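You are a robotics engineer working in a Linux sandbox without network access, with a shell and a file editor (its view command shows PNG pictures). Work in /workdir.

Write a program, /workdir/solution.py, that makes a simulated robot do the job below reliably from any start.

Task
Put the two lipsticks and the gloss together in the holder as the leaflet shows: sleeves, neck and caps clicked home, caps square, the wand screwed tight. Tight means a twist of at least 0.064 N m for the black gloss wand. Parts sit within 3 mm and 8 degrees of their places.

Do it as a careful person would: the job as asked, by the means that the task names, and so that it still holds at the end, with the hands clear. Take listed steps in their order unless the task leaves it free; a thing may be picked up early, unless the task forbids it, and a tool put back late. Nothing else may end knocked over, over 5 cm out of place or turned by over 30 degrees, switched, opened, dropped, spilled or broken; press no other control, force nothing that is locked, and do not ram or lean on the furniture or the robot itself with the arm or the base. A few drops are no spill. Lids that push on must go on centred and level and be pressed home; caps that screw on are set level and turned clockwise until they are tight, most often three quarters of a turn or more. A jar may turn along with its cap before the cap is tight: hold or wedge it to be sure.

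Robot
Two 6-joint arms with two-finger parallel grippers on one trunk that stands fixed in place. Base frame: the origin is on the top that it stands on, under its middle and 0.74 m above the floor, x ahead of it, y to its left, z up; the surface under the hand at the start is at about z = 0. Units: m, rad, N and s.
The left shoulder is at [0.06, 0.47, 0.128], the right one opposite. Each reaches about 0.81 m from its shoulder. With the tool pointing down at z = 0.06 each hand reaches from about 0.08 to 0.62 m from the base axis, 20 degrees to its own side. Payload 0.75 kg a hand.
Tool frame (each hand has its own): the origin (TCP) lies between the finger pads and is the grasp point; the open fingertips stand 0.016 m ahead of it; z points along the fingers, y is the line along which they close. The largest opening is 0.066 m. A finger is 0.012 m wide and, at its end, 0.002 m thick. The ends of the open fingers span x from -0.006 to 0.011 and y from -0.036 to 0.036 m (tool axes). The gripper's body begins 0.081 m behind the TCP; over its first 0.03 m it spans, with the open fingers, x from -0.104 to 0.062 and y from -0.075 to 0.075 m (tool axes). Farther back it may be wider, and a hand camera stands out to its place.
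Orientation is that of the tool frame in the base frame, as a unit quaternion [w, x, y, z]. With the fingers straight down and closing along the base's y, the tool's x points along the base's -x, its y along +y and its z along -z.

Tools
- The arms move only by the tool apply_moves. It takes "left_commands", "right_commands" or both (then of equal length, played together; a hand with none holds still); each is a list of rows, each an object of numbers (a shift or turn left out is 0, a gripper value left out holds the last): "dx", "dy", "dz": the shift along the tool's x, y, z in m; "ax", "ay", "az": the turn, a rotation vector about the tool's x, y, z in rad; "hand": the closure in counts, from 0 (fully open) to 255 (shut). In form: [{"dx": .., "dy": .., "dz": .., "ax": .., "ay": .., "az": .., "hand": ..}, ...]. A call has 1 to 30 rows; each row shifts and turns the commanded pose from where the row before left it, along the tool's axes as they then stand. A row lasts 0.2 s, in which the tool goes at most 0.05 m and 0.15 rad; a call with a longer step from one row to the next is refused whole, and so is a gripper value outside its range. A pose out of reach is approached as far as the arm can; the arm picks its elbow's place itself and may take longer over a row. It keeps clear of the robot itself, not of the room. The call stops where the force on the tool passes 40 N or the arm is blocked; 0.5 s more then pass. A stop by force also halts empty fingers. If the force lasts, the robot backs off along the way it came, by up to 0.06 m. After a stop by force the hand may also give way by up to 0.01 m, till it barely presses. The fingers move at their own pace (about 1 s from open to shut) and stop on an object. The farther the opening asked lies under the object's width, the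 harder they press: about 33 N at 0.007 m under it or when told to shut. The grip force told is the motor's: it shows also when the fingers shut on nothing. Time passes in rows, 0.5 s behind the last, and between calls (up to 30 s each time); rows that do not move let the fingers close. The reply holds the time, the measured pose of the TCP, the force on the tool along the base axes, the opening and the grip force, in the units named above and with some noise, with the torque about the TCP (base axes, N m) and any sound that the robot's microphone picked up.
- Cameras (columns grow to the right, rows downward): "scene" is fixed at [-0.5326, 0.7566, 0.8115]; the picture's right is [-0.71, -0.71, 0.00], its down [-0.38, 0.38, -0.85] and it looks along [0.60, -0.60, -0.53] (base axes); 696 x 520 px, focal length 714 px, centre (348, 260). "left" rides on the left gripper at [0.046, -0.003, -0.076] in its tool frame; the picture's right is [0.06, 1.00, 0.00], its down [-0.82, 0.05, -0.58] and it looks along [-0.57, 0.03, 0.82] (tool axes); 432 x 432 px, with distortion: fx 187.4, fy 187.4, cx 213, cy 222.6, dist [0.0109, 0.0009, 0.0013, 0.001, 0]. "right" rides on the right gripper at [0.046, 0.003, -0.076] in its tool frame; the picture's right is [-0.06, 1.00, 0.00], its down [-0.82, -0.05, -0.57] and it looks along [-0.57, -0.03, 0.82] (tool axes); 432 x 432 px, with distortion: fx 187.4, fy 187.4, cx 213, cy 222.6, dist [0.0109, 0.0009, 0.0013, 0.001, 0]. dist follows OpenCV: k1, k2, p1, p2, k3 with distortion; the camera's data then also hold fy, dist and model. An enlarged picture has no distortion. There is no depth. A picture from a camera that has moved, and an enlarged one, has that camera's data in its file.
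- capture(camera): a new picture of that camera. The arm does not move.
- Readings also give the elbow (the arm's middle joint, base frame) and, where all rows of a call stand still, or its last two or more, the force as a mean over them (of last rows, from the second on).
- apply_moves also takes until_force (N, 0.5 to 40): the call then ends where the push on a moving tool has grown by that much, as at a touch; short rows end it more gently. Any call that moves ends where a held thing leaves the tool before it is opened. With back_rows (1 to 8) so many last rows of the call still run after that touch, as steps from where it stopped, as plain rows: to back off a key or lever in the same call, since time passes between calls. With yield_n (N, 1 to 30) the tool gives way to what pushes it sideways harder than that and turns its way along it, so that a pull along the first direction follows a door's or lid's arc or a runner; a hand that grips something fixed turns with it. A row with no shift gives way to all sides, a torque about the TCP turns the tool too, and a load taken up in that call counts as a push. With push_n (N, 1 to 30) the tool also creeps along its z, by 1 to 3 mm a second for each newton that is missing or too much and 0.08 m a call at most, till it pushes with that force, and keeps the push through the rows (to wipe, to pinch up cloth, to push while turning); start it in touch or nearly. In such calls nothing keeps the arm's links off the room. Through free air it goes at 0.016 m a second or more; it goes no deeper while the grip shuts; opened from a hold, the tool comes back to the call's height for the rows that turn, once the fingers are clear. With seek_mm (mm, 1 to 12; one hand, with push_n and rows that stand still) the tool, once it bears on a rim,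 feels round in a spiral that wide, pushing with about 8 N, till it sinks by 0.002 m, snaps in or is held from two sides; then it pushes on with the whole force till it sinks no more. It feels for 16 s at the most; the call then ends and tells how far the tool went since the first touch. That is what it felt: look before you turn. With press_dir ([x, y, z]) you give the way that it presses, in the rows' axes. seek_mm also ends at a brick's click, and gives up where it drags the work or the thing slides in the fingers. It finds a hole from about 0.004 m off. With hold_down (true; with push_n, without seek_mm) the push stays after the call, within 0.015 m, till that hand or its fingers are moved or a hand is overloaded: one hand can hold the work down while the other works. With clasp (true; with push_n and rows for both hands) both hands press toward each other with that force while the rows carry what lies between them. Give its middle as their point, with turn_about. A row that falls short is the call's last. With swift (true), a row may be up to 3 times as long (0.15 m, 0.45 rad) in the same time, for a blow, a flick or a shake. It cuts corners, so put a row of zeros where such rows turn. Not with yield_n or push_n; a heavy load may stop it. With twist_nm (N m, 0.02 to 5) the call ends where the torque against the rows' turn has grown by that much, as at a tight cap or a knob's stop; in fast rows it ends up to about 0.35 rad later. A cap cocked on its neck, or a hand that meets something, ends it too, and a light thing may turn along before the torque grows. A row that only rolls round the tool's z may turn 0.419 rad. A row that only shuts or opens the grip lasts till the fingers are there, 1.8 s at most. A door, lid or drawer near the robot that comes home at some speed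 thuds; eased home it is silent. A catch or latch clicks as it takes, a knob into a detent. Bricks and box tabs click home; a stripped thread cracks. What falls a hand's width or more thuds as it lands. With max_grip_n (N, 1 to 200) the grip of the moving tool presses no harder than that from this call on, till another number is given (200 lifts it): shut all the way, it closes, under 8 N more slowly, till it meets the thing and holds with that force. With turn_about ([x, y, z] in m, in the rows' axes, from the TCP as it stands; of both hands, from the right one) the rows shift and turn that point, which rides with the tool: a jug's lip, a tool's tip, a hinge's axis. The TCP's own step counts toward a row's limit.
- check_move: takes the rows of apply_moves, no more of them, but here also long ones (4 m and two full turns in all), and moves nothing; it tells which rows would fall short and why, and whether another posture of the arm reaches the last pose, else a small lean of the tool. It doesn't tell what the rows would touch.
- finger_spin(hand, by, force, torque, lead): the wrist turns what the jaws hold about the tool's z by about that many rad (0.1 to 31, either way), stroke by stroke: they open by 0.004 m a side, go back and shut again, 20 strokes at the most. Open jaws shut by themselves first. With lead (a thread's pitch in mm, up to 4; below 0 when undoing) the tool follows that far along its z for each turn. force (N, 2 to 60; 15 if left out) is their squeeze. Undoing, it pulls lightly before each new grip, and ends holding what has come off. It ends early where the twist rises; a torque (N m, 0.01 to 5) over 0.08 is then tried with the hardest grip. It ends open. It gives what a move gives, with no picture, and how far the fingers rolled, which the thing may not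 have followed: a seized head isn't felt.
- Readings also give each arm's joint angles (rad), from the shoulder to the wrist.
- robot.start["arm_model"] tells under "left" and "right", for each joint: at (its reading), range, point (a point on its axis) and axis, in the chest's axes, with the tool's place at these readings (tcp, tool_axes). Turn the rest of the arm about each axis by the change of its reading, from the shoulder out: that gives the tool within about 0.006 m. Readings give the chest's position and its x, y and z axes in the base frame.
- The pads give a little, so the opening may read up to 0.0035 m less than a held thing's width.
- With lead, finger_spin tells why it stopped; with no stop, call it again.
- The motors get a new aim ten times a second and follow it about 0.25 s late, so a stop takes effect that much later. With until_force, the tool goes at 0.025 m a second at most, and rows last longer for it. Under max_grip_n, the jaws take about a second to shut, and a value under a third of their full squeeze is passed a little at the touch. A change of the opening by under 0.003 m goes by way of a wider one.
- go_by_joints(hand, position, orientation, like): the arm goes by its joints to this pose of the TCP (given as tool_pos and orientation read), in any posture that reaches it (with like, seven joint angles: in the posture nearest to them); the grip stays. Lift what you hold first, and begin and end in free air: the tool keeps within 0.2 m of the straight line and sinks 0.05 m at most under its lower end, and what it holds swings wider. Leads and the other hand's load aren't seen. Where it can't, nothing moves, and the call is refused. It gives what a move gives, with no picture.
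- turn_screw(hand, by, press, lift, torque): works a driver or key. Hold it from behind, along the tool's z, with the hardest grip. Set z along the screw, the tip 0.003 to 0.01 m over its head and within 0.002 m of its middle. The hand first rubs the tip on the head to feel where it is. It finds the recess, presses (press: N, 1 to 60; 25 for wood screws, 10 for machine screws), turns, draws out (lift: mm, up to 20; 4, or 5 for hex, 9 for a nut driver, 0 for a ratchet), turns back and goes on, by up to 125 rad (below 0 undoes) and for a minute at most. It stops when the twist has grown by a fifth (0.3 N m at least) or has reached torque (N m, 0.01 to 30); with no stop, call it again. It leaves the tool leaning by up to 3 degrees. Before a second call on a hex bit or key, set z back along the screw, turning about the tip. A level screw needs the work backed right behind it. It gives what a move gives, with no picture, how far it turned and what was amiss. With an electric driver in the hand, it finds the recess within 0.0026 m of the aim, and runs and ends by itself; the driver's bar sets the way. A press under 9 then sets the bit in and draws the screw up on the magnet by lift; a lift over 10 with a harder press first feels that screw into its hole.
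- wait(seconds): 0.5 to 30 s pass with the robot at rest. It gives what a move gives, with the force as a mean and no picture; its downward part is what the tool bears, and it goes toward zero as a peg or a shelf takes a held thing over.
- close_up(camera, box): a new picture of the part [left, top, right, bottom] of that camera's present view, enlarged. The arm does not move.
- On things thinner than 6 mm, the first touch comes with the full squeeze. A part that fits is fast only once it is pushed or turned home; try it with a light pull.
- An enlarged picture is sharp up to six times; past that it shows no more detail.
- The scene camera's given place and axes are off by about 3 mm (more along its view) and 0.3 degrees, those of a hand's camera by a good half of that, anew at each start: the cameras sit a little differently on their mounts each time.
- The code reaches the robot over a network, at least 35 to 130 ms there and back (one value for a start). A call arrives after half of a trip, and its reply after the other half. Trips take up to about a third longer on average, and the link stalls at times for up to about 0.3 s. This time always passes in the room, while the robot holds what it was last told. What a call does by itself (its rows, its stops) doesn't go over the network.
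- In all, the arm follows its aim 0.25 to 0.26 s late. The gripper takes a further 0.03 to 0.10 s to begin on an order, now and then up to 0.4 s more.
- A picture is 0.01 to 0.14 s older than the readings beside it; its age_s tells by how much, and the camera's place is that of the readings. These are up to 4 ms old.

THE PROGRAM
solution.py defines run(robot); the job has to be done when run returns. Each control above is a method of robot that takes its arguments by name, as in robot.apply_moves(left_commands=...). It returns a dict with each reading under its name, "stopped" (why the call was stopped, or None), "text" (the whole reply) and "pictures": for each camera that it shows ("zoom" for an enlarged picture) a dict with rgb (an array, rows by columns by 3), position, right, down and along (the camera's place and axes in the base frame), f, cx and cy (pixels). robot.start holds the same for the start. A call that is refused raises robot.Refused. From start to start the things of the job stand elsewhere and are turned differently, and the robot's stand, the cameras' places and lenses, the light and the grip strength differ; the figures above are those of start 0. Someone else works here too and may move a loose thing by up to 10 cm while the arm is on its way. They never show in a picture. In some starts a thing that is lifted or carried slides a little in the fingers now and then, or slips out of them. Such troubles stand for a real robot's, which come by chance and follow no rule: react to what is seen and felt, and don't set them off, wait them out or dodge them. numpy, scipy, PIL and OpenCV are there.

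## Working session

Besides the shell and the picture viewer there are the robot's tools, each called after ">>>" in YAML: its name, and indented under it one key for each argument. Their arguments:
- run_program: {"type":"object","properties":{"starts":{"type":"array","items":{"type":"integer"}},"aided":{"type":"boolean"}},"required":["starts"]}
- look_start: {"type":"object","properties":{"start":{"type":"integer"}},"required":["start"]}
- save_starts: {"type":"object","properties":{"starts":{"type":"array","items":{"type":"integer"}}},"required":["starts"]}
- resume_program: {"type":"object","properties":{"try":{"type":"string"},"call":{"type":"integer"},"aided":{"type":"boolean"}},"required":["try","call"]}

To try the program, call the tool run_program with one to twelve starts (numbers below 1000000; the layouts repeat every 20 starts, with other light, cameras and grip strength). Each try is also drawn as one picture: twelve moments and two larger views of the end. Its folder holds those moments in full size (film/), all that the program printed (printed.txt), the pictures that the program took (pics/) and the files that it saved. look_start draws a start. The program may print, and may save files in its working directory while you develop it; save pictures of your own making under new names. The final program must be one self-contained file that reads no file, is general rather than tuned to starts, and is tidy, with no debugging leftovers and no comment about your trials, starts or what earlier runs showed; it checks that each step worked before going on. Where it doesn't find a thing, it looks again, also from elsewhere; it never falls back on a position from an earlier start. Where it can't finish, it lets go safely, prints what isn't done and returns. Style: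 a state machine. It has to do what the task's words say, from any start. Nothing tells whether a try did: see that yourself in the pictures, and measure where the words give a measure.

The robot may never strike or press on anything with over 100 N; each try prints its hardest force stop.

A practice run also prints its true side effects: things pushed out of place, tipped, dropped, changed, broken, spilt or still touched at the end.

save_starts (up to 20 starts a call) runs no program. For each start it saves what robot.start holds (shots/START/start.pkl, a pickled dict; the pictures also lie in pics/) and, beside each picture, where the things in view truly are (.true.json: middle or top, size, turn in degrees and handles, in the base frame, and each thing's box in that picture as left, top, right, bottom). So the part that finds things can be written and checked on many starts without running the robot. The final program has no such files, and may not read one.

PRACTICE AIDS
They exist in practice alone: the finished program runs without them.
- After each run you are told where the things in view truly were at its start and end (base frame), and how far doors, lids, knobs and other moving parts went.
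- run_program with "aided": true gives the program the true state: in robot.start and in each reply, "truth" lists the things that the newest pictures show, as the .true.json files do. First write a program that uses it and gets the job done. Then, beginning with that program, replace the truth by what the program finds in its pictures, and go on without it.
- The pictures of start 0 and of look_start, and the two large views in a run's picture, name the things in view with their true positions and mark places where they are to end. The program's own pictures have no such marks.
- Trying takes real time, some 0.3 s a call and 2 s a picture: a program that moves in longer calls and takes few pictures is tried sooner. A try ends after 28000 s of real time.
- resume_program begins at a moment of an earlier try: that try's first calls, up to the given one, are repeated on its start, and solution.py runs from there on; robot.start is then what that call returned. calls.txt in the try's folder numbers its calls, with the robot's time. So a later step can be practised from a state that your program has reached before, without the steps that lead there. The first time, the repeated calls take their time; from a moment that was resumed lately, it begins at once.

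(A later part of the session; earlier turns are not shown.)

```bash
cd /workdir && ls -la . src dev && cat mk.sh dev/env.sh && wc -l src/*.py
```

```text
.:
total 128
drwxr-xr-x 10 agent agent  4096 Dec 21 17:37 .
drwxr-xr-x 22 root  root   4096 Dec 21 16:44 ..
drwxr-xr-x  2 agent agent  4096 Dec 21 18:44 __pycache__
drwxr-xr-x  2 agent agent  4096 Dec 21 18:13 data
drwxr-xr-x  2 agent agent  4096 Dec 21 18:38 dev
-rwxr-xr-x  1 agent agent   229 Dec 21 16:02 mk.sh
drwxr-xr-x  2 agent agent  4096 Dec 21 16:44 pics
drwxr-xr-x 47 agent agent  4096 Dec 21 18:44 runs
drwxr-xr-x 22 agent agent  4096 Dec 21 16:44 shots
-rw-r--r--  1 agent agent 53929 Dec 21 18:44 solution.py
drwxr-xr-x  2 agent agent  4096 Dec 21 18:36 src
drwxr-xr-x  3 agent agent  4096 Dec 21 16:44 start0
-rw-r--r--  1 agent agent 25888 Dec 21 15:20 truth_all.txt

dev:
total 260
drwxr-xr-x  2 agent agent  4096 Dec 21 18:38 .
drwxr-xr-x 10 agent agent  4096 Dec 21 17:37 ..
-rw-r--r--  1 agent agent   551 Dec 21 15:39 an1.py
-rw-r--r--  1 agent agent  2135 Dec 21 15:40 an2.py
-rw-r--r--  1 agent agent  1278 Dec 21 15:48 an3.py
-rw-r--r--  1 agent agent  2122 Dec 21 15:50 an4.py
-rw-r--r--  1 agent agent  2279 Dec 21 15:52 an5.py
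-rw-r--r--  1 agent agent  3423 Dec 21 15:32 base0.py
-rw-r--r--  1 agent agent 52965 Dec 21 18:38 base17.py
-rw-r--r--  1 agent agent 20293 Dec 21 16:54 blob.py
-rw-r--r--  1 agent agent  2513 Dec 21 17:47 data.py
-rw-r--r--  1 agent agent   116 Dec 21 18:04 env.sh
-rw-r--r--  1 agent agent   852 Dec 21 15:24 ex1.py
-rw-r--r--  1 agent agent  3490 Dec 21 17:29 ex10.py
-rw-r--r--  1 agent agent  2115 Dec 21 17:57 ex11.py
-rw-r--r--  1 agent agent   964 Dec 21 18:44 ex12.py
-rw-r--r--  1 agent agent   705 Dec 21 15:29 ex2.py
-rw-r--r--  1 agent agent  1300 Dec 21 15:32 ex3.py
-rw-r--r--  1 agent agent  1351 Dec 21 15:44 ex4.py
-rw-r--r--  1 agent agent  1020 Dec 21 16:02 ex5.py
-rw-r--r--  1 agent agent  2020 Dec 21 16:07 ex6.py
-rw-r--r--  1 agent agent   788 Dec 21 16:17 ex7.py
-rw-r--r--  1 agent agent   870 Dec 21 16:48 ex8.py
-rw-r--r--  1 agent agent  1660 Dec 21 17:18 ex9.py
-rw-r--r--  1 agent agent   631 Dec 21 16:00 lib.py
-rw-r--r--  1 agent agent   415 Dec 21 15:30 rect.py
-rw-r--r--  1 agent agent   545 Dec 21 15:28 sheet.py
-rw-r--r--  1 agent agent  1006 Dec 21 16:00 t1.py
-rw-r--r--  1 agent agent   371 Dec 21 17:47 t10.py
-rw-r--r--  1 agent agent   845 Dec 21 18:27 t11.py
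-rw-r--r--  1 agent agent  1105 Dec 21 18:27 t12.py
-rw-r--r--  1 agent agent   645 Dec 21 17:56 t13.py
-rw-r--r--  1 agent agent   984 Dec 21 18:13 t14.py
-rw-r--r--  1 agent agent   596 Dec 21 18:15 t15.py
-rw-r--r--  1 agent agent   683 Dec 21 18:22 t16.py
-rw-r--r--  1 agent agent   632 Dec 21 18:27 t17.py
-rw-r--r--  1 agent agent  1857 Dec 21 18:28 t18.py
-rw-r--r--  1 agent agent   532 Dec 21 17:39 t2.py
-rw-r--r--  1 agent agent   431 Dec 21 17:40 t3.py
-rw-r--r--  1 agent agent  2878 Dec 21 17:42 t4.py
-rw-r--r--  1 agent agent   862 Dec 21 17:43 t5.py
-rw-r--r--  1 agent agent  1820 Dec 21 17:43 t6.py
-rw-r--r--  1 agent agent  1251 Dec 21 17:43 t7.py
-rw-r--r--  1 agent agent   586 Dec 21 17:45 t8.py
-rw-r--r--  1 agent agent  2199 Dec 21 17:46 t9.py
-rw-r--r--  1 agent agent  7254 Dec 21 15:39 vis0.py
-rw-r--r--  1 agent agent  6466 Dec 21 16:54 xbase.py

src:
total 96
drwxr-xr-x  2 agent agent  4096 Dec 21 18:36 .
drwxr-xr-x 10 agent agent  4096 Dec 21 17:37 ..
-rw-r--r--  1 agent agent  5828 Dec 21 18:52 a_geometry.py
-rw-r--r--  1 agent agent  4324 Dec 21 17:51 b_shapes.py
-rw-r--r--  1 agent agent  7627 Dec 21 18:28 b_solids.py
-rw-r--r--  1 agent agent 10546 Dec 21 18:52 c_vision.py
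-rw-r--r--  1 agent agent  4404 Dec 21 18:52 d_calibration.py
-rw-r--r--  1 agent agent  7274 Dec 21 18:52 e_arm.py
-rw-r--r--  1 agent agent  6695 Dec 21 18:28 f_scene.py
-rw-r--r--  1 agent agent 11456 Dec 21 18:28 g_finding.py
-rw-r--r--  1 agent agent 13444 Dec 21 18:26 h_planning.py
#!/bin/bash
# mk.sh [experiment files]: builds solution.py
cd /workdir
if [ $# -eq 0 ]; then cat src/[a-z]_*.py > solution.py; else cat src/[a-y]_*.py "$@" > solution.py; fi
python3 -m py_compile solution.py && wc -l solution.py
export OMP_NUM_THREADS=1 OPENBLAS_NUM_THREADS=1 MALLOC_TRIM_THRESHOLD_=2000000000 MALLOC_MMAP_THRESHOLD_=2000000000
  165 src/a_geometry.py
   93 src/b_shapes.py
  136 src/b_solids.py
  217 src/c_vision.py
   98 src/d_calibration.py
  150 src/e_arm.py
  139 src/f_scene.py
  212 src/g_finding.py
  253 src/h_planning.py
 1463 total
```

```bash
cd /workdir && cat src/a_geometry.py src/b_shapes.py src/b_solids.py
```

```text
"""Puts the two lipsticks and the gloss together in their holder.

The hands' cameras calibrate both arms against the work board and find the parts by fitting
models of them to edges and colours. A state machine then takes the parts in the leaflet's order:
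it looks, plans a grasp, picks, stands a part up or passes it on where needed, inserts it and
checks the result.
"""
import copy
import itertools
import re
from dataclasses import dataclass, field
from functools import cached_property

import cv2
import numpy as np
from scipy import ndimage
from scipy.spatial.transform import Rotation

MM = 1e-3
DEG = np.pi / 180
UP = np.array([0.0, 0.0, 1.0])


# ---------------------------------------------------------------------------- poses

def unit(v):
    return v / np.maximum(np.linalg.norm(v, axis=-1, keepdims=True), 1e-12)


def turn(vector):
    """The rotation matrix of a rotation vector."""
    return cv2.Rodrigues(np.asarray(vector, float))[0]


def turn_vector(R):
    return Rotation.from_matrix(R).as_rotvec()


def about_axis(angle, first, second):
    R = np.tile(np.eye(3), np.shape(angle) + (1, 1))
    R[..., first, first] = R[..., second, second] = np.cos(angle)
    R[..., second, first] = np.sin(angle)
    R[..., first, second] = -R[..., second, first]
    return R


def about_z(angle):
    return about_axis(angle, 0, 1)


def about_y(angle):
    return about_axis(angle, 2, 0)


def pose(position=(0, 0, 0), R=np.eye(3)):
    """A pose, or a stack of them."""
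    T = np.tile(np.eye(4), np.broadcast_shapes(np.shape(position)[:-1], R.shape[:-2]) + (1, 1))
    T[..., :3, 3], T[..., :3, :3] = position, R
    return T


def inverse(T):
    return np.linalg.inv(T)


def carry(T, points):
    return np.asarray(points) @ T[:3, :3].T + T[:3, 3]


def carry_each(poses, points):
    """The points under each of a stack of poses."""
    return points @ poses[:, :3, :3].transpose(0, 2, 1) + poses[:, None, :3, 3]


def nudged(T, step):
    """The pose shifted and turned along its own axes by six numbers."""
    return T @ pose(step[:3], turn(step[3:6]))


def shifted(T, shift):
    return pose(T[:3, 3] + shift, T[:3, :3])


def between(A, B, share):
    swing = turn_vector(A[:3, :3].T @ B[:3, :3])
    return pose(A[:3, 3] + share * (B[:3, 3] - A[:3, 3]), A[:3, :3] @ turn(share * swing))


def flat_pose(x, y, yaw):
    return pose((x, y, 0), about_z(yaw))


def distance(A, B):
    return np.linalg.norm(A[:3, 3] - B[:3, 3])


def angle_between(a, b):
    return np.arccos(np.clip(a @ b, -1, 1))


def wrapped(angle, period=2 * np.pi):
    return (angle + period / 2) % period - period / 2


def tool_axes(heading, tilt=0.0):
    """Fingers down, the camera looking along the heading; a tilt swings the fingers that way."""
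    return about_z(heading) @ about_y(np.pi - tilt)


# ---------------------------------------------------------------------------- arm geometry

UPPER_ARM, FOREARM, HAND_LENGTH, ELBOW_CRANK = 0.3059, 0.3, 0.1998, 0.196
JOINT_LOW = np.array([-2.0, -1.6, 0.5, -2.4, 0.3, -2.9])
JOINT_HIGH = np.array([2.6, 1.15, 2.9, 2.4, 2.12, 2.9])


class Linkage:
    """Waist, shoulder, elbow, forearm roll, wrist pitch and wrist roll of one arm."""

    def __init__(self, shoulder):
        self.shoulder = np.asarray(shoulder)
        self.sense = -np.sign(shoulder[1])

    def links(self, q):
        """The elbow, the wrist, the forearm's axes and the tool's axes, for joint angles or a stack of them."""
        q = np.moveaxis(q, -1, 0)
        waist = about_z(self.sense * q[0])
        forearm = waist @ about_y(q[1] + q[2])
        elbow = self.shoulder + UPPER_ARM * (waist @ about_y(q[1] + ELBOW_CRANK))[..., 2]
        tool = forearm @ about_z(self.sense * q[3]) @ about_y(q[4]) @ about_z(self.sense * q[5])
        return elbow, elbow + FOREARM * forearm[..., 2], forearm, tool

    def tool(self, q):
        _, wrist, _, axes = self.links(q)
        return pose(wrist + HAND_LENGTH * axes[..., 2], axes)

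    def joints(self, T):
        """The joint angles for a tool pose or a stack of them; out of reach, those of the stretched arm."""
        x, y, z = np.moveaxis(T[..., :3, 3] - HAND_LENGTH * T[..., :3, 2] - self.shoulder, -1, 0)
        span, azimuth, lean = np.sqrt(x * x + y * y + z * z), np.arctan2(y, x), np.arctan2(np.hypot(x, y), z)
        excess = UPPER_ARM ** 2 - FOREARM ** 2
        upper = lean - np.arccos(np.clip((span ** 2 + excess) / (2 * UPPER_ARM * span), -1, 1)) - ELBOW_CRANK
        fore = lean + np.arccos(np.clip((span ** 2 - excess) / (2 * FOREARM * span), -1, 1))
        M = about_y(-fore) @ about_z(-azimuth) @ T[..., :3, :3]
        return np.stack([self.sense * azimuth, upper, fore - upper,
                         self.sense * np.arctan2(M[..., 1, 2], M[..., 0, 2]), np.arccos(np.clip(M[..., 2, 2], -1, 1)),
                         self.sense * np.arctan2(M[..., 2, 1], -M[..., 2, 0])], -1)

    def torques(self, q, point, force):
        """The joint torques that a force at a point of the hand makes."""
        elbow, wrist, forearm, tool = self.links(q)
        pitch_axis = (forearm @ about_z(self.sense * q[3]))[:, 1]
        axes = np.array([self.sense * UP, forearm[:, 1], forearm[:, 1],
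                         self.sense * forearm[:, 2], pitch_axis, self.sense * tool[:, 2]])
        origins = np.array([self.shoulder, self.shoulder, elbow, wrist, wrist, wrist])
        return (np.cross(point - origins, force) * axes).sum(1)

    def weight(self, q):
        """The joint torques of the arm's own weight."""
        elbow, wrist, forearm, tool = self.links(q)
        outward = np.cross(forearm[:, 1], UP)
        load = self.torques(q, wrist + tool @ (-0.01, 0, 0.075), -8.8 * UP)
        load[1:3] += 1.0 * forearm[:, 2] @ outward
        load[1] += 11.6 * (elbow - self.shoulder) @ outward
        return load


# ---------------------------------------------------------------------------- shapes

GREEN_INSIDE, GREEN_OUTSIDE, PAPER_INSIDE = (-1, 1, 0), (1, -1, 0), (-0.6, 0, 1)
BRIGHT_INSIDE, DARK_INSIDE, RED_INSIDE = (0.3, 0.1, 0.2), (-0.2, -0.2, -0.2), (1, -0.5, -0.5)


def rectangle_edges(x, y, z, size_x, size_y, step, corner, contrast):
    """Rows of point, tangent and contrast round a level rectangle; lengths in mm."""
    rows = []
    for nx, ny in ((1, 0), (0, 1), (-1, 0), (0, -1)):
        half = (size_y if nx else size_x) / 2 - corner
        for s in np.linspace(-half, half, max(2, int(2 * half / step) + 1)):
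            point = (x + nx * size_x / 2 - ny * s, y + ny * size_y / 2 + nx * s, z)
            rows.append([*np.multiply(point, MM), -ny, nx, 0, *contrast])
    return rows


def circle_edges(x, y, z, radius, contrast):
    return [[(x + radius * np.cos(a)) * MM, (y + radius * np.sin(a)) * MM, z * MM,
             -np.sin(a), np.cos(a), 0, *contrast] for a in np.arange(12) * np.pi / 6]


class Drawing:
    """Fixed edges with a known change of colour across them; the first rows are the bold ones."""

    def __init__(self, bold, fine=()):
        self.rows = np.array([*bold, *fine], float)
        self.bold = len(bold)

    def edges(self, eye, coarse):
        rows = self.rows[:self.bold] if coarse else self.rows
        return rows[:, :3], rows[:, 3:6], rows[:, 6:]


def block(x, y, top, size_x, size_y):
    """A box that stands on the table, as its pose and half sizes; lengths in mm."""
    return pose(np.array([x, y, top / 2]) * MM), np.array([size_x, size_y, top]) * MM / 2


BOX_CORNERS = np.array(list(itertools.product((-1, 1), repeat=3)))
BOARD_TOP, HOLDER_TOP = 8 * MM, 30 * MM
BOARD_SLAB = block(0, 0, 8, 240, 540)
BOARD_BLOCKS = [block(0, 182, 24, 34, 116), block(-75, -182, 24, 34, 116), block(5, -152, 24, 30, 30),
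                block(80, -215, 70, 28, 28)]
BOARD = Drawing(
    rectangle_edges(0, 0, 7.2, 240, 539.8, 10, 15, GREEN_INSIDE)
    + rectangle_edges(0, 182, 24, 34.1, 116, 6, 4, BRIGHT_INSIDE)
    + rectangle_edges(-75, -182, 24, 34.1, 116, 6, 4, BRIGHT_INSIDE)
    + rectangle_edges(5, -152, 24, 30.1, 30.1, 6, 4, BRIGHT_INSIDE),
    [row for x, y, radius in ((0, 153, 8.45), (0, 211, 8.45), (-75, -153, 6.6), (-75, -211, 6.6), (5, -152, 6.6))
     for row in circle_edges(x, y, 24, radius, DARK_INSIDE)])

HOLDER_ON_BOARD = np.array([-10 * MM, 0, 0])
HOLDER_BLOCK = block(0, 0, 30, 70, 184)
HOLDER_LABELS = pose(np.array([-25, 0, 30]) * MM), np.array([7, 83, 0]) * MM
POCKET_PITCH = 58
HOLDER = Drawing(
    rectangle_edges(0, 0, 30, 70, 184.2, 4, 4, GREEN_OUTSIDE),
    [row for k, mouth in ((1, 24.1), (0, 24.1), (-1, 21.3))
     for row in rectangle_edges(0, k * POCKET_PITCH, 30, mouth, mouth, 5, 4, DARK_INSIDE)
     + rectangle_edges(-25, k * POCKET_PITCH, 30, 13.2, 47.4, 3, 2, RED_INSIDE)])

LEAFLET_WIDTH, LEAFLET_HEIGHT, LEAFLET_LEAN = 420 * MM, 265 * MM, 0.51
LEAFLET_SLOPE = np.array([LEAFLET_LEAN, 0, 1])
LEAFLET = Drawing(
    [[2 * MM, y, 2 * MM, 0, -1, 0, *PAPER_INSIDE] for y in np.linspace(-0.2, 0.2, 41)]
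    + [[*(z * LEAFLET_SLOPE + (0, side * LEAFLET_WIDTH / 2, 0)), *(-side * unit(LEAFLET_SLOPE)), *PAPER_INSIDE]
       for z in np.linspace(0.006, 0.06, 10) for side in (1, -1)])

FINGER_TIP = np.array([3.6, 0, 16]) * MM
FULL_OPENING = 66 * MM


def finger_section(back, opening):
    """The corners of the +y finger's section, that many mm behind its tip: outer, then inner."""
    near, far = 8.5 + 0.2 * back, -1.3 - 0.36 * back
    inner, outer = 0.1 * back, min(2.25 + 0.44 * back, 25)
    corners = np.array([[near, outer], [far, outer], [far, inner], [near, inner]])
    return np.c_[corners, np.full(4, 16 - back)] * MM + (0, opening / 2, 0)


def finger_drawing(opening):
    """The fingertips' outline as the hand's own camera sees it."""
    tip, root = finger_section(0, opening), finger_section(24, opening)
    rows = []
    for start, end, count in ((root[0], tip[0], 10), (tip[3], tip[2], 5), (tip[2], root[2], 10)):
        for share in np.linspace(0.15, 0.85, count):
            point, tangent = start + share * (end - start), unit(end - start)
            rows.append([*point, *tangent, *DARK_INSIDE])
            rows.append([*point * (1, -1, 1), *tangent * (-1, 1, -1), *DARK_INSIDE])
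    return Drawing(rows)


class Solid:
    """A part's shape: sections (bottom, top, width) along z from its foot, in mm, square or round.

    bores are the widths and heights of its openings, slant is the slope of a cut top,
    ridges are the heights of a thread's turns, and lying are the tilts at which it rests on its side.
    """

    def __init__(self, sections, square=False, bores=(), slant=0.0, ridges=(), lying=(90,)):
        self.sections = np.array(sections, float) * MM
        self.square, self.slant, self.rests = square, slant, np.array([0, 180, *lying]) * DEG
        self.length, self.width = self.sections[:, 1].max(), self.sections[:, 2].max()
        rows = [[*(self.sections[-1, 2] / 2 * out + z * MM * UP), *np.cross(UP, out), *out, *out, 3 * MM, 0.5]
                for z in ridges for out in compass(12)]
        self.texture, flanks = len(rows), []
        for bottom, top, width in self.sections:
            rows += (self.box_rows if square else self.rim_rows)(bottom, top, width / 2)
            heights, step = spaced(bottom, top - slant * width / 2, 5 * MM)
            flanks += [(z, width / 2, side, step) for z in heights for side in (1, -1) if not square]
        for width, z in np.reshape(bores, (-1, 2)) * MM:
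            radius, facing = width / 2, UP if z > 0 else -UP
            rows += [[*(radius * out + z * UP), *np.cross(UP, out), *facing, *facing, radius * np.pi / 6, 2.2]
                     for out in compass(12)]
        self.rows, self.flanks = np.array(rows), np.array(flanks).reshape(-1, 4)
        self.skin, self.hull = self.surface(4 * MM), self.surface(12 * MM)
        self.core = np.array([0.3 * width * out + z * UP for bottom, top, width in self.sections if width > 8 * MM
                              for z in spaced(bottom, top - slant * width / 2, 12 * MM)[0] for out in compass(4)])
        self.middle = (self.core[0, 2] + self.core[-1, 2]) / 2 * UP

    @staticmethod
    def box_rows(bottom, top, half):
        """Rows of point, tangent, both faces' normals, length and weight as an inner edge."""
        rows = []
        for out in compass(4):
            along = np.cross(UP, out)
            places, step = spaced(-half + MM, half - MM, 5 * MM)
            rows += [[*((half - EDGE_ROUNDING) * out + s * along + (z - EDGE_ROUNDING * facing) * UP), *along, *out,
                      *(facing * UP), step, 0.4] for s in places for z, facing in ((bottom, -1), (top, 1))]
            heights, step = spaced(bottom + MM, top - MM, 6 * MM)
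            rows += [[*((half - EDGE_ROUNDING) * (out + along) + z * UP), *UP, *out, *along, step, 0.3] for z in heights]
        return rows

    def rim_rows(self, bottom, top, radius):
        rows = []
        for out in compass(12):
            along = np.cross(UP, out)
            rows.append([*(radius * out + bottom * UP), *along, *out, *-UP, radius * np.pi / 6, 0.5])
            rows.append([*(radius * out + (top + self.slant * radius * (out[0] - 1)) * UP),
                         *unit(along + self.slant * along[0] * UP), *out, *unit(UP - (self.slant, 0, 0)),
                         radius * np.pi / 6, 0.5])
        return rows

    def above(self, height):
        """The same solid, showing only above that height on its axis."""
        upper = copy.copy(self)
        upper.rows, upper.core = self.rows[self.rows[:, 2] > height], self.core[self.core[:, 2] > height]
        upper.flanks = self.flanks[self.flanks[:, 0] > height]
        return upper

    def outline(self, eyes):
        """For eyes in the part's frame: the edges' points, tangents and seen lengths, and which are outline."""
        count = len(eyes)
        sight = unit(eyes[:, None] - self.rows[:, :3])
        first, second = (sight * self.rows[:, 6:9]).sum(2), (sight * self.rows[:, 9:12]).sum(2)
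        inner = np.minimum(first, second) > 0
        weights = np.clip(8 * np.maximum(first, second), 0, 1) * np.where(inner, self.rows[:, 13], 1)
        weights *= self.rows[:, 12] * np.sqrt(1.0001 - (sight * self.rows[:, 3:6]).sum(2) ** 2)
        points, tangents = (np.broadcast_to(self.rows[:, k:k + 3], sight.shape) for k in (0, 3))
        if not self.square:
            z, radius, side, step = self.flanks.T
            reach = np.maximum(np.hypot(eyes[:, :1], eyes[:, 1:2]), radius)
            bearing = np.arctan2(eyes[:, 1:2], eyes[:, :1]) + side * np.arccos(radius / reach)
            flank = np.stack([radius * np.cos(bearing), radius * np.sin(bearing), np.tile(z, (count, 1))], 2)
            points = np.concatenate([points, flank], 1)
            tangents = np.concatenate([tangents, np.broadcast_to(UP, flank.shape)], 1)
            weights = np.c_[weights, step * (reach - radius) / np.hypot(reach, eyes[:, 2:] - z)]
            inner = np.c_[inner, np.zeros(flank.shape[:2], bool)]
        if len(self.sections) > 1:
            ray = eyes[:, None] - points
            for bottom, top, width in self.sections:
                for level in (bottom, top):
                    share = (level - points[..., 2:]) / (ray[..., 2:] + 1e-9)
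                    across = np.linalg.norm((points + share * ray)[..., :2], axis=2)
                    weights *= (share[..., 0] < 1e-4) | (across > width / 2 - 0.4 * MM)
        return points, tangents, weights, ~inner

    def edges(self, eye, coarse):
        points, tangents, weights, outer = (a[0] for a in self.outline(eye[None]))
        seen = (weights > 0.7 * MM) & (outer | (not coarse))
        seen[:self.texture] = False
        return points[seen], tangents[seen], None

    def surface(self, step):
        """Points all over the surface, about that far apart."""
        points = []
        for bottom, top, width in self.sections:
            ring = compass(8 * int(np.pi * width / step / 8 + 1)) * width / 2
            if self.square:
                ring *= width / 2 / np.abs(ring).max(1, keepdims=True)
            tops = top + self.slant * (ring[:, :1] - width / 2)
            points += [ring + (bottom + share * (tops - bottom)) * UP
                       for share in np.linspace(0, 1, int((top - bottom) / step) + 2)]
            points += [ring[::2] / 2 + z * UP for z in (bottom, top - self.slant * width / 2)]
        return np.vstack(points)

    def clearance(self, points):
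        """How far points in the part's frame lie outside it."""
        side = np.abs(points[..., :2]).max(-1) if self.square else np.linalg.norm(points[..., :2], axis=-1)
        gaps = []
        for bottom, top, width in self.sections:
            a, b = side - width / 2, np.abs(points[..., 2] - (bottom + top) / 2) - (top - bottom) / 2
            gaps.append(np.hypot(np.maximum(a, 0), np.maximum(b, 0)) + np.minimum(np.maximum(a, b), 0))
        return np.min(gaps, 0)


def spaced(low, high, step):
    """The middles of equal pieces of a range, and their length."""
    count = max(2, round((high - low) / step))
    return low + (np.arange(count) + 0.5) * (high - low) / count, (high - low) / count


def compass(count):
    angles = np.arange(count) * 2 * np.pi / count
    return np.stack([np.cos(angles), np.sin(angles), np.zeros(count)], 1)


EDGE_ROUNDING = 0.2 * MM
CASE = Solid([(0, 24, 22)], square=True, bores=[(16.4, 24)])
TUBE = Solid([(0, 66, 19)], square=True, bores=[(12.9, 66)])
SLEEVE = Solid([(0, 48, 15.7)], bores=[(13.5, 48)])
BULLET = Solid([(0, 36, 11.8)], slant=0.62)
CAP = Solid([(0, 51, 22)], square=True, bores=[(17.5, 0)])
NECK = Solid([(0, 8, 12), (8, 12, 18), (12, 22, 12.4)], bores=[(6.6, 0), (7, 22)], ridges=(15, 17.5, 20),
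             lying=(70, 90, 105))
WAND = Solid([(0, 10, 5), (10, 54, 3.4), (54, 88, 19)], lying=(83, 90))
```

```bash
cd /workdir && cat src/c_vision.py src/d_calibration.py src/e_arm.py
```

```text
# ---------------------------------------------------------------------------- pictures

HUES = {  # lines through log(red / green), log(green / blue), once the board's green is at BOARD_HUE
    "ground": [(-0.2, 0.1), (0.12, 0.24), (0.19, 0.37)],
    "plain": [(0.0, 0.02), (0.04, 0.08)],
    "petal": [(0.22, 0.03), (0.42, 0.0), (0.62, -0.1)],
    "garnet": [(0.72, 0.02), (0.9, -0.13), (1.8, -0.45)],
    "coral": [(0.42, 0.32), (0.62, 0.5), (0.95, 1.0)],
    "gold": [(0.0, 0.55), (0.3, 0.65), (0.42, 1.4)],
}
BOARD_HUE = np.array(HUES["ground"][0])
HUE_ORIGIN, HUE_STEP = -0.6, 0.02


def hue_tables():
    """For each named colour, how likely it is over a grid of hues."""
    grid = HUE_ORIGIN + HUE_STEP * np.stack(np.meshgrid(np.arange(120), np.arange(120)), -1)
    nearness = {}
    for name, line in HUES.items():
        points = np.vstack([np.linspace(a, b, 25) for a, b in itertools.pairwise(line)])
        gap = np.linalg.norm(grid[:, :, None] - points, axis=3).min(2)
        nearness[name] = (0.04 ** 2 + gap ** 2) ** -2
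    return {name: (value / sum(nearness.values())).astype(np.float32) for name, value in nearness.items()}


HUE_TABLES = hue_tables()


class View:
    """A picture without distortion, with the pose of its camera."""

    def __init__(self, picture):
        self.focal = picture["f"]
        self.centre = np.array([picture["cx"], picture["cy"]]) - 0.5
        self.rgb = picture["rgb"]
        if picture.get("dist") is not None:
            lens = np.array([[self.focal, 0, self.centre[0]], [0, picture["fy"], self.centre[1]], [0, 0, 1]])
            ideal = np.diag([self.focal, self.focal, 1.0])
            ideal[:2, 2] = self.centre
            self.rgb = cv2.undistort(self.rgb, lens, np.asarray(picture["dist"]), None, ideal)
        u, _, vt = np.linalg.svd(np.stack([picture["right"], picture["down"], picture["along"]], 1))
        self.pose = pose(picture["position"], u @ vt)
        self.size = np.array(self.rgb.shape[1::-1])
        self.image = cv2.GaussianBlur(self.rgb.astype(np.float32) / 128, (0, 0), 0.6)
        self.hidden = np.zeros(self.rgb.shape[:2], np.uint8)
        self.cast = np.zeros(2)

    @cached_property
    def hues(self):
        return -np.diff(np.log(self.image + 0.04), axis=2)

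    @cached_property
    def colours(self):
        """For each named colour, how likely each pixel has it."""
        cells = ((self.hues - self.cast - HUE_ORIGIN) / HUE_STEP).astype(np.float32)
        colours = {name: cv2.remap(table, cells, None, cv2.INTER_LINEAR, borderMode=cv2.BORDER_REPLICATE)
                   for name, table in HUE_TABLES.items()}
        return dict(colours, black=colours["plain"] * np.clip(3 - 4 * self.image.mean(2), 0, 1))

    @cached_property
    def grain(self):
        return grain_of(self.image, 1.4)

    def pixels(self, points):
        """Where points in the camera's frame show."""
        return self.centre + self.focal * points[..., :2] / np.maximum(points[..., 2:], 1e-3)

    def project(self, points):
        return self.pixels(carry(inverse(self.pose), points))

    def ray(self, pixel):
        return self.pose[:3, :3] @ np.append((pixel - self.centre) / self.focal, 1)

    def on_level(self, pixel, height):
        ray = self.ray(pixel)
        return self.pose[:3, 3] + ray * (height - self.pose[2, 3]) / min(ray[2], -1e-3)

    def shows(self, pixels, border=2):
        inside = ((pixels >= border) & (pixels < self.size - 1 - border)).all(-1)
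        return inside & (sample(self.hidden, pixels, cv2.INTER_NEAREST) == 0)

    def cover(self, mask, corners):
        """Marks the pixels of a convex body."""
        seen = carry(inverse(self.pose), corners)
        seen = seen[seen[:, 2] > 0.02]
        if len(seen) > 2:
            cv2.fillConvexPoly(mask, cv2.convexHull(np.clip(self.pixels(seen), -8000, 8000).astype(np.int32)), 1)

    def hide_fingers(self, camera_in_tool, opening, margin, bodies=()):
        """Marks the pixels of the hand's own fingers, and of other bodies, as hidden."""
        self.hidden[:] = 0
        for corners in bodies:
            self.cover(self.hidden, corners)
        to_camera = inverse(camera_in_tool)
        finger = np.vstack([finger_section(back, opening) for back in (0, 30, 52, 66)])
        root = np.array([[x, opening / 2 / MM + y, z] for x, z in ((33, -42), (33, -60), (-25, -70))
                         for y in (6, 60)]) * MM
        for points, mirror in itertools.product((finger, root), (1, -1)):
            seen = carry(to_camera, points * (1, mirror, 1))
            corners = np.clip(self.pixels(seen), -8000, 8000).astype(np.int32)
            cv2.fillConvexPoly(self.hidden, cv2.convexHull(corners), 1)
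        width = 2 * int(margin * self.focal / 0.1 + 1.5) + 1
        self.hidden = cv2.dilate(self.hidden, cv2.getStructuringElement(cv2.MORPH_ELLIPSE, (width, width)))


def grain_of(image, blur):
    """The edges' strength, up to 1, as a vector at twice the angle of their normal."""
    image = np.sqrt(cv2.GaussianBlur(image, (0, 0), 0.5) + 0.03)
    x, y = cv2.Sobel(image, -1, 1, 0) / 8, cv2.Sobel(image, -1, 0, 1) / 8
    strength = (x * x + y * y).sum(2, keepdims=True) + 0.012 ** 2
    return cv2.GaussianBlur(np.stack([(x * x - y * y).sum(2), 2 * (x * y).sum(2)], 2) / strength, (0, 0), blur)


def sample(image, pixels, method=cv2.INTER_LINEAR):
    """The image's values at an array of pixels."""
    flat = np.asarray(pixels, np.float32).reshape(-1, 2)
    grid = np.resize(flat, (len(flat) // 1024 + 1, 1024, 2)) if len(flat) else np.zeros((1, 1, 2), np.float32)
    values = cv2.remap(image, grid, None, method, borderMode=cv2.BORDER_REPLICATE)
    return values.reshape(-1, *image.shape[2:])[:len(flat)].reshape(np.shape(pixels)[:-1] + image.shape[2:])


class Match:
    """The edges of a shape, each tied to the best edge in the picture within reach pixels."""

    def __init__(self, view, shape, T, reach, masked=True):
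        self.view = view
        points, tangents, contrast = shape.edges(inverse(T)[:3, 3], reach > 8)
        seen = carry(T, points)
        pixels = view.pixels(seen)
        inside = (seen[:, 2] > 0.03) & ((pixels > 3) & (pixels < view.size - 4)).all(1)
        if masked:
            inside &= view.shows(pixels)
        points, tangents, pixels = points[inside], tangents[inside], pixels[inside]
        along = unit(view.pixels(carry(T, points + MM * tangents)) - pixels)
        normals = np.stack([-along[:, 1], along[:, 0]], 1)
        steps = np.arange(-reach - 1, reach + 1.1, 0.5)
        line = pixels[:, None] + steps[:, None] * normals[:, None]
        profile = sum(sample(view.image, line + k * along[:, None], cv2.INTER_CUBIC) for k in (-1, 0, 1)) / 3
        change = profile[:, :-4] - profile[:, 4:]
        strength = np.linalg.norm(change, axis=2) if contrast is None else (change * contrast[inside, None]).sum(2)
        peaks = (strength[:, 1:-1] >= strength[:, :-2]) & (strength[:, 1:-1] > strength[:, 2:])
        if masked:
            peaks &= view.shows(line[:, 3:-3])
        merit = peaks * strength[:, 1:-1] * np.exp(-0.5 * (steps[3:-3] / (0.8 * reach)) ** 2)
        best = merit.argmax(1) + 1
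        before, peak, after = (strength[np.arange(len(best)), best + k] for k in (-1, 0, 1))
        offset = steps[best + 2] + 0.25 * (before - after) / np.minimum(before - 2 * peak + after, -1e-6)
        found = (merit.max(1) > 0.02) & (peak > 0.04)
        self.expected = len(points)
        self.points, self.normals = points[found], normals[found]
        self.targets = (pixels + offset[:, None] * normals)[found]

    def misses(self, T):
        return ((self.targets - self.view.pixels(carry(T, self.points))) * self.normals).sum(1)

    def agreement(self, T):
        """The share of the expected edges that lie where the pose puts them."""
        return (np.abs(self.misses(T)) < 1.2).sum() / max(self.expected, 20)


def adjust(match, place, x, prior, reaches, noise=1.0):
    """Fits the numbers x so that the poses place(x) put the matched edges where they show.

    match(poses, reach) ties the edges to the picture; prior is the mean and information of x.
    Returns x, its information and each match's agreement.
    """
    mean, known = prior
    for reach in reaches:
        matches = match(place(x), reach)

        def misses(y):
            return np.concatenate([m.misses(T) for m, T in zip(matches, place(y))])

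        miss = misses(x)
        slopes = np.stack([miss - misses(x + 1e-5 * e) for e in np.eye(len(x))], 1) / 1e-5
        step = np.zeros(len(x))
        for scale in (0.6, 0.35, 0.25, 0.25):
            weights = (1 + ((miss - slopes @ step) / (scale * reach)) ** 2) ** -2 / (noise * reach / 3) ** 2
            information = known + slopes.T @ (slopes * weights[:, None])
            step = np.linalg.solve(information, slopes.T @ (weights * miss) + known @ (mean - x))
        x = x + step
    return x, information, [m.agreement(T) for m, T in zip(matches, place(x))]


def about_zero(*doubts):
    """A prior for adjust: numbers near zero, each with its doubt."""
    return np.zeros(len(doubts)), np.diag(np.array(doubts) ** -2.0)


def greenness(view):
    """1 on the board's green, -1 on other colours and 0 where it is too dark or hidden to tell."""
    red, green, blue = np.moveaxis(np.log(view.image + 0.05), 2, 0)
    lit = (view.image.max(2) > 0.42) & (view.hidden == 0)
    return (np.clip((green - red - 0.07) / 0.04, -1, 1) * lit).astype(np.float32)


def find_board(views):
    """The x, y and yaw at which the board best covers the green in the views."""
    cell = 4 * MM
    grid = np.stack(np.meshgrid(np.arange(-0.1, 0.75, cell), np.arange(-0.6, 0.6, cell), [BOARD_TOP],
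                                indexing="ij"), -1)[:, :, 0]
    evidence = np.zeros(grid.shape[:2], np.float32)
    for view in views:
        pixels = view.project(grid)
        evidence += sample(greenness(view), pixels) * view.shows(pixels)
    span = np.arange(-75, 76) * cell
    local = np.stack(np.meshgrid(span[30:-30], span, [0], indexing="ij"), -1)[:, :, 0]
    best = (-np.inf,)
    for yaw in np.arange(-20, 21, 2) * DEG:
        turned = np.abs(local @ about_z(yaw))[..., :2]
        on_board = (turned < BOARD_SLAB[1][:2]).all(-1) & (turned > HOLDER_BLOCK[1][:2]).any(-1)
        scores = cv2.matchTemplate(evidence, on_board.astype(np.float32), cv2.TM_CCORR)
        _, score, _, (column, row) = cv2.minMaxLoc(scores)
        best = max(best, (score, *grid[row + 45, column + 75, :2], yaw))
    return np.array(best[1:])


# ---------------------------------------------------------------------------- calibration

ARM_DOUBT = np.r_[np.array([1.2, 0.6, 0.8, 2.2, 1.5, 2.2]) * DEG,  # joint offsets
                  np.array([0.08, 0.3, 0.8, 0.8]) * DEG,  # bending per N m, shoulder to wrist
                  [1.6 * MM] * 3, [0.2 * DEG] * 3]  # the camera's seat
VIEW_DOUBT = np.r_[[0.35 * MM] * 3, [0.07 * DEG] * 3]
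USUAL_LOAD = np.array([6.0, 3.6, 0, 0])
BOARD_SAMPLES = np.array(list(itertools.product(np.linspace(-0.11, 0.11, 8), np.linspace(-0.26, 0.26, 18), [BOARD_TOP])))


class Calibration:
    """A running estimate of the board's and the holder's places and of both arms' errors."""

    BOARD, HOLDER = np.arange(3), np.arange(3, 6)
    ARMS = {"left": np.arange(6, 22), "right": np.arange(22, 38)}

    def __init__(self):
        self.x = np.zeros(38)
        self.covariance = np.diag(np.r_[np.ones(6), ARM_DOUBT, ARM_DOUBT] ** 2)
        self.greens = {name: [] for name in self.ARMS}

    @property
    def board(self):
        return flat_pose(*self.x[self.BOARD])

    @property
    def holder(self):
        return flat_pose(*self.x[self.HOLDER])

    def errors(self, arm):
        return self.x[self.ARMS[arm.name]]

    def place_board(self, place):
        """Starts anew from a rough place of the board, with the holder on it."""
        self.x[self.BOARD] = place
        self.x[self.HOLDER] = *carry(self.board, HOLDER_ON_BOARD)[:2], place[2]
        self.covariance[:6] = self.covariance[:, :6] = 0
        self.loosen(10 * MM)

    def loosen(self, shift):
        """Allows for a move of the board by about that much."""
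        doubt = np.diag([shift, shift, shift / 0.25]) ** 2
        self.covariance[:6, :6] += np.kron([[1, 1], [1, 1.001]], doubt)

    @staticmethod
    def true_tool(arm, q, errors):
        bending = np.r_[0, errors[6:10] * (arm.linkage.weight(q)[1:5] - USUAL_LOAD), 0]
        return arm.linkage.tool(q + errors[:6] + bending)

    def update(self, arm, view, q, bodies):
        """Learns from a picture taken at the joint readings q and sets the view's pose.

        Returns how well the board's and the holder's edges agree with the picture.
        """
        used = np.r_[self.BOARD, self.HOLDER, self.ARMS[arm.name]]
        mean = np.r_[self.x[used], np.zeros(6)]
        doubt = self.covariance[np.ix_(used, used)]
        known = np.diag(np.r_[np.zeros(len(used)), VIEW_DOUBT ** -2])
        known[:-6, :-6] = np.linalg.inv(doubt)
        shapes = (BOARD, HOLDER, finger_drawing(arm.opening))

        def camera(x):
            return nudged(self.true_tool(arm, q, x[6:22]) @ nudged(arm.mount, x[16:22]), x[22:])

        def place(x):
            seen = inverse(camera(x))
            return seen @ flat_pose(*x[:3]), seen @ flat_pose(*x[3:6]), inverse(nudged(arm.mount, x[16:22]))

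        def match(poses, reach):
            return [Match(view, BOARD, poses[0], reach), Match(view, HOLDER, poses[1], reach),
                    Match(view, shapes[2], poses[2], min(reach, 8), masked=False)]

        def middle(x):
            return view.pixels(carry(place(x)[1], HOLDER_TOP * UP))

        slopes = np.stack([middle(mean + 1e-5 * e) - middle(mean) for e in np.eye(len(mean))], 1) / 1e-5
        spread = np.sqrt(np.trace(slopes @ np.linalg.solve(known, slopes.T)))
        reaches = [r for r in (30, 24, 18, 14, 10) if r < 3 * spread] + [7, 5, 4, 3, 3]
        view.pose = camera(mean)
        view.hide_fingers(nudged(arm.mount, mean[16:22]), arm.opening, 2.5 * MM, bodies)
        x, information, agreement = adjust(match, place, mean, (mean, known), reaches)
        view.pose = camera(x)
        gain = self.covariance[:, used] @ known[:-6, :-6]
        self.x = self.x + gain @ (x - mean)[:-6]
        self.covariance -= gain @ (doubt - np.linalg.inv(information)[:-6, :-6]) @ gain.T
        view.hide_fingers(nudged(arm.mount, x[16:22]), arm.opening, 0.5 * MM)
        self.balance(view, self.greens[arm.name])
        return agreement

    def balance(self, view, greens):
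        """Sets a view's colour cast from the board's green in that camera's pictures so far."""
        pixels = view.project(carry(self.board, BOARD_SAMPLES))
        pixels = pixels[view.shows(pixels) & (sample(greenness(view), pixels) > 0)]
        greens.extend(sample(view.hues, pixels))
        if greens:
            view.cast = np.median(greens, 0) - BOARD_HUE


# ---------------------------------------------------------------------------- arms

SAG = np.array([0, 0.19, 0.12, 0.4, 0, 0]) * DEG  # per N m of the arm's weight
FRICTION = np.array([0.13, 0.4, 0.24, 0.08, 0.1, 0.12]) * DEG
LOAD_FRICTION = np.array([0, 0.07, 0, 0, 0, 0]) * DEG  # per N m
STIFFNESS = np.array([55, 265, 227, 10.4, 37, 10.4])  # N m per rad
FINE = np.array([0.05, 0.06, 0.06, 0.15, 0.15, 0.25]) * DEG
PICTURE_SIZE = 432


class Stopped(Exception):
    """The robot ended a move early."""


class Arm:
    """One arm, steered in true poses, with its joints' sag and friction allowed for."""

    def __init__(self, robot, name, calibration):
        self.robot, self.name, self.calibration = robot, name, calibration
        model = robot.start["arm_model"][name]
        chest = np.array(robot.start["chest position"])
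        self.linkage = Linkage(np.round(chest, 3) + model["point"][1])
        self.side = np.sign(self.linkage.shoulder[1])
        u, _, vt = np.linalg.svd(np.array(model["tool_axes"]).T)
        self.lens = View(robot.start["pictures"][name])
        self.mount = inverse(pose(chest + model["tcp"], u @ vt)) @ self.lens.pose
        self.trim = np.eye(4)  # what the last picture showed beyond the calibration
        self.sounds = []
        self.read(robot.start)
        self.aim = self.q.copy()

    def read(self, reply):
        w, *xyz = reply[f"{self.name}_orientation"]
        self.q = self.linkage.joints(pose(reply[f"{self.name}_tool_pos"], Rotation.from_quat([*xyz, w]).as_matrix()))
        self.opening = reply[f"{self.name}_width"]
        self.upward_force = reply[f"{self.name}_ft_force"][2]
        self.sounds += re.findall(r"snap|pop", str(reply.get("heard", "")))
        self.reply = reply
        if reply["stopped"]:
            self.aim = self.q.copy()

    @property
    def tool(self):
        return self.trim @ self.calibration.true_tool(self, self.q, self.calibration.errors(self))

    @property
    def offsets(self):
        return self.calibration.errors(self)[:6]

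    @property
    def camera_in_tool(self):
        return nudged(self.mount, self.calibration.errors(self)[10:])

    def joints(self, T):
        """The readings at which the tool truly has that pose."""
        q = self.linkage.joints(inverse(self.trim) @ T) - self.offsets
        q[1:5] -= self.calibration.errors(self)[6:10] * (self.linkage.weight(q)[1:5] - USUAL_LOAD)
        return q

    def rest_band(self, q):
        """The middle and half width of the range, off their aim, in which the joints come to rest."""
        load = self.linkage.weight(q)
        return SAG * load, FRICTION + LOAD_FRICTION * np.abs(load)

    def rows_to(self, aim):
        """The rows that take the commanded pose to that of these joint angles."""
        for count in itertools.count(int(np.abs(aim - self.aim).max() / 0.145) + 1):
            poses = self.linkage.tool(np.linspace(self.aim, aim, count + 1))
            steps = inverse(poses[:-1]) @ poses[1:]
            steps = np.c_[steps[:, :3, 3], turn_vector(steps[:, :3, :3])]
            if (np.linalg.norm(steps.reshape(-1, 2, 3), axis=2) < (0.049, 0.148)).all():
                self.aim = aim
                return [dict(zip(("dx", "dy", "dz", "ax", "ay", "az"), step)) for step in steps.tolist()]

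    def send(self, rows, **options):
        for k in range(0, len(rows), 30):
            self.read(self.robot.apply_moves(**{f"{self.name}_commands": rows[k:k + 30]}, **options))
            if self.reply["stopped"]:
                raise Stopped(self.reply["stopped"])

    def follow(self, path, learn=True):
        """Runs through a list of joint readings, and learns from where it ends."""
        rows, last, expected = [], self.q, self.q
        for q in path:
            sag, friction = self.rest_band(q)
            aim = q - sag + friction * np.clip((q - last) / (2 * FINE), -1, 1)
            expected = np.clip(expected, aim + sag - friction, aim + sag + friction)
            rows += self.rows_to(aim)
            last = q
        self.send(rows)
        if learn:
            self.aim = self.aim + 0.8 * (self.q - expected)

    def move(self, goal, step=0.012):
        """Goes to a pose in a straight line, easing in and out."""
        start = self.tool
        swing = np.linalg.norm(turn_vector(start[:3, :3].T @ goal[:3, :3]))
        count = int(1.5 * max(distance(start, goal) / step, swing / 0.12)) + 1
        shares = (1 - np.cos(np.linspace(0, np.pi, count + 1)[1:])) / 2
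        self.follow([self.joints(between(start, goal, share)) for share in shares])

    def eased(self, path, step=0.04):
        """Joint readings along a path, one for each row, easing in and out."""
        path = np.array(path)
        shifts = np.linalg.norm(np.diff(self.linkage.tool(path)[:, :3, 3], axis=0), axis=1)
        rows = np.r_[0, np.maximum(shifts / step, np.abs(np.diff(path, axis=0)).max(1) / 0.12).cumsum()]
        shares = np.linspace(0, 1, int(np.ceil(1.25 * rows[-1])) + 1)[1:]
        shares -= np.sin(2 * np.pi * shares) / (8 * np.pi)
        return np.stack([np.interp(shares * rows[-1], rows, column) for column in path.T], 1)

    def miss(self, goal, point):
        """How far a point of the hand, or one a finger's length from it, is off its place."""
        error = inverse(goal) @ self.tool
        return max(np.linalg.norm(carry(error, point) - point), 0.05 * np.linalg.norm(turn_vector(error[:3, :3])))

    def settle(self, goal, tolerance, point=FINGER_TIP, tries=4):
        """Corrects the pose in free air till a point of the hand is that near to its place."""
        for _ in range(tries):
            if self.miss(goal, point) > tolerance:
                self.follow([self.joints(goal)])

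    def press(self, point, force):
        """Adds a downward force at a point of the hand, without shifting the hand sideways."""
        self.send(self.rows_to(self.aim + self.linkage.torques(self.q, point, -force * UP) / STIFFNESS))

    def rest(self):
        """Takes the drive off the joints, so that they do not creep on."""
        self.follow([self.q], learn=False)

    def set_opening(self, opening):
        self.send([{"hand": int(round(255 * np.clip(1 - opening / FULL_OPENING, 0, 1)))}])

    def photograph(self, bodies, box=(0, 0, PICTURE_SIZE, PICTURE_SIZE)):
        """A view from the hand's camera, placed by the board where the bodies don't hide it."""
        view = View(self.robot.close_up(camera=self.name, box=[int(b) for b in box])["pictures"]["zoom"])
        return self.place_view(view, bodies)

    def place_view(self, view, bodies=()):
        q = self.linkage.joints(view.pose @ inverse(self.mount))
        view.agreement = self.calibration.update(self, view, q, bodies)
        self.trim = view.pose @ inverse(self.calibration.true_tool(self, q, self.calibration.errors(self)) @ self.camera_in_tool)
        return view

    def look_at(self, point, bodies, half=70):
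        """A whole view to place the hand by, then an enlarged one of a point, which it returns."""
        self.photograph(bodies)
        pixel = self.lens.pixels(carry(inverse(self.tool @ self.camera_in_tool), point)).clip(half, PICTURE_SIZE - half)
        return self.photograph(bodies, (*(pixel - half), *(pixel + half)))
```

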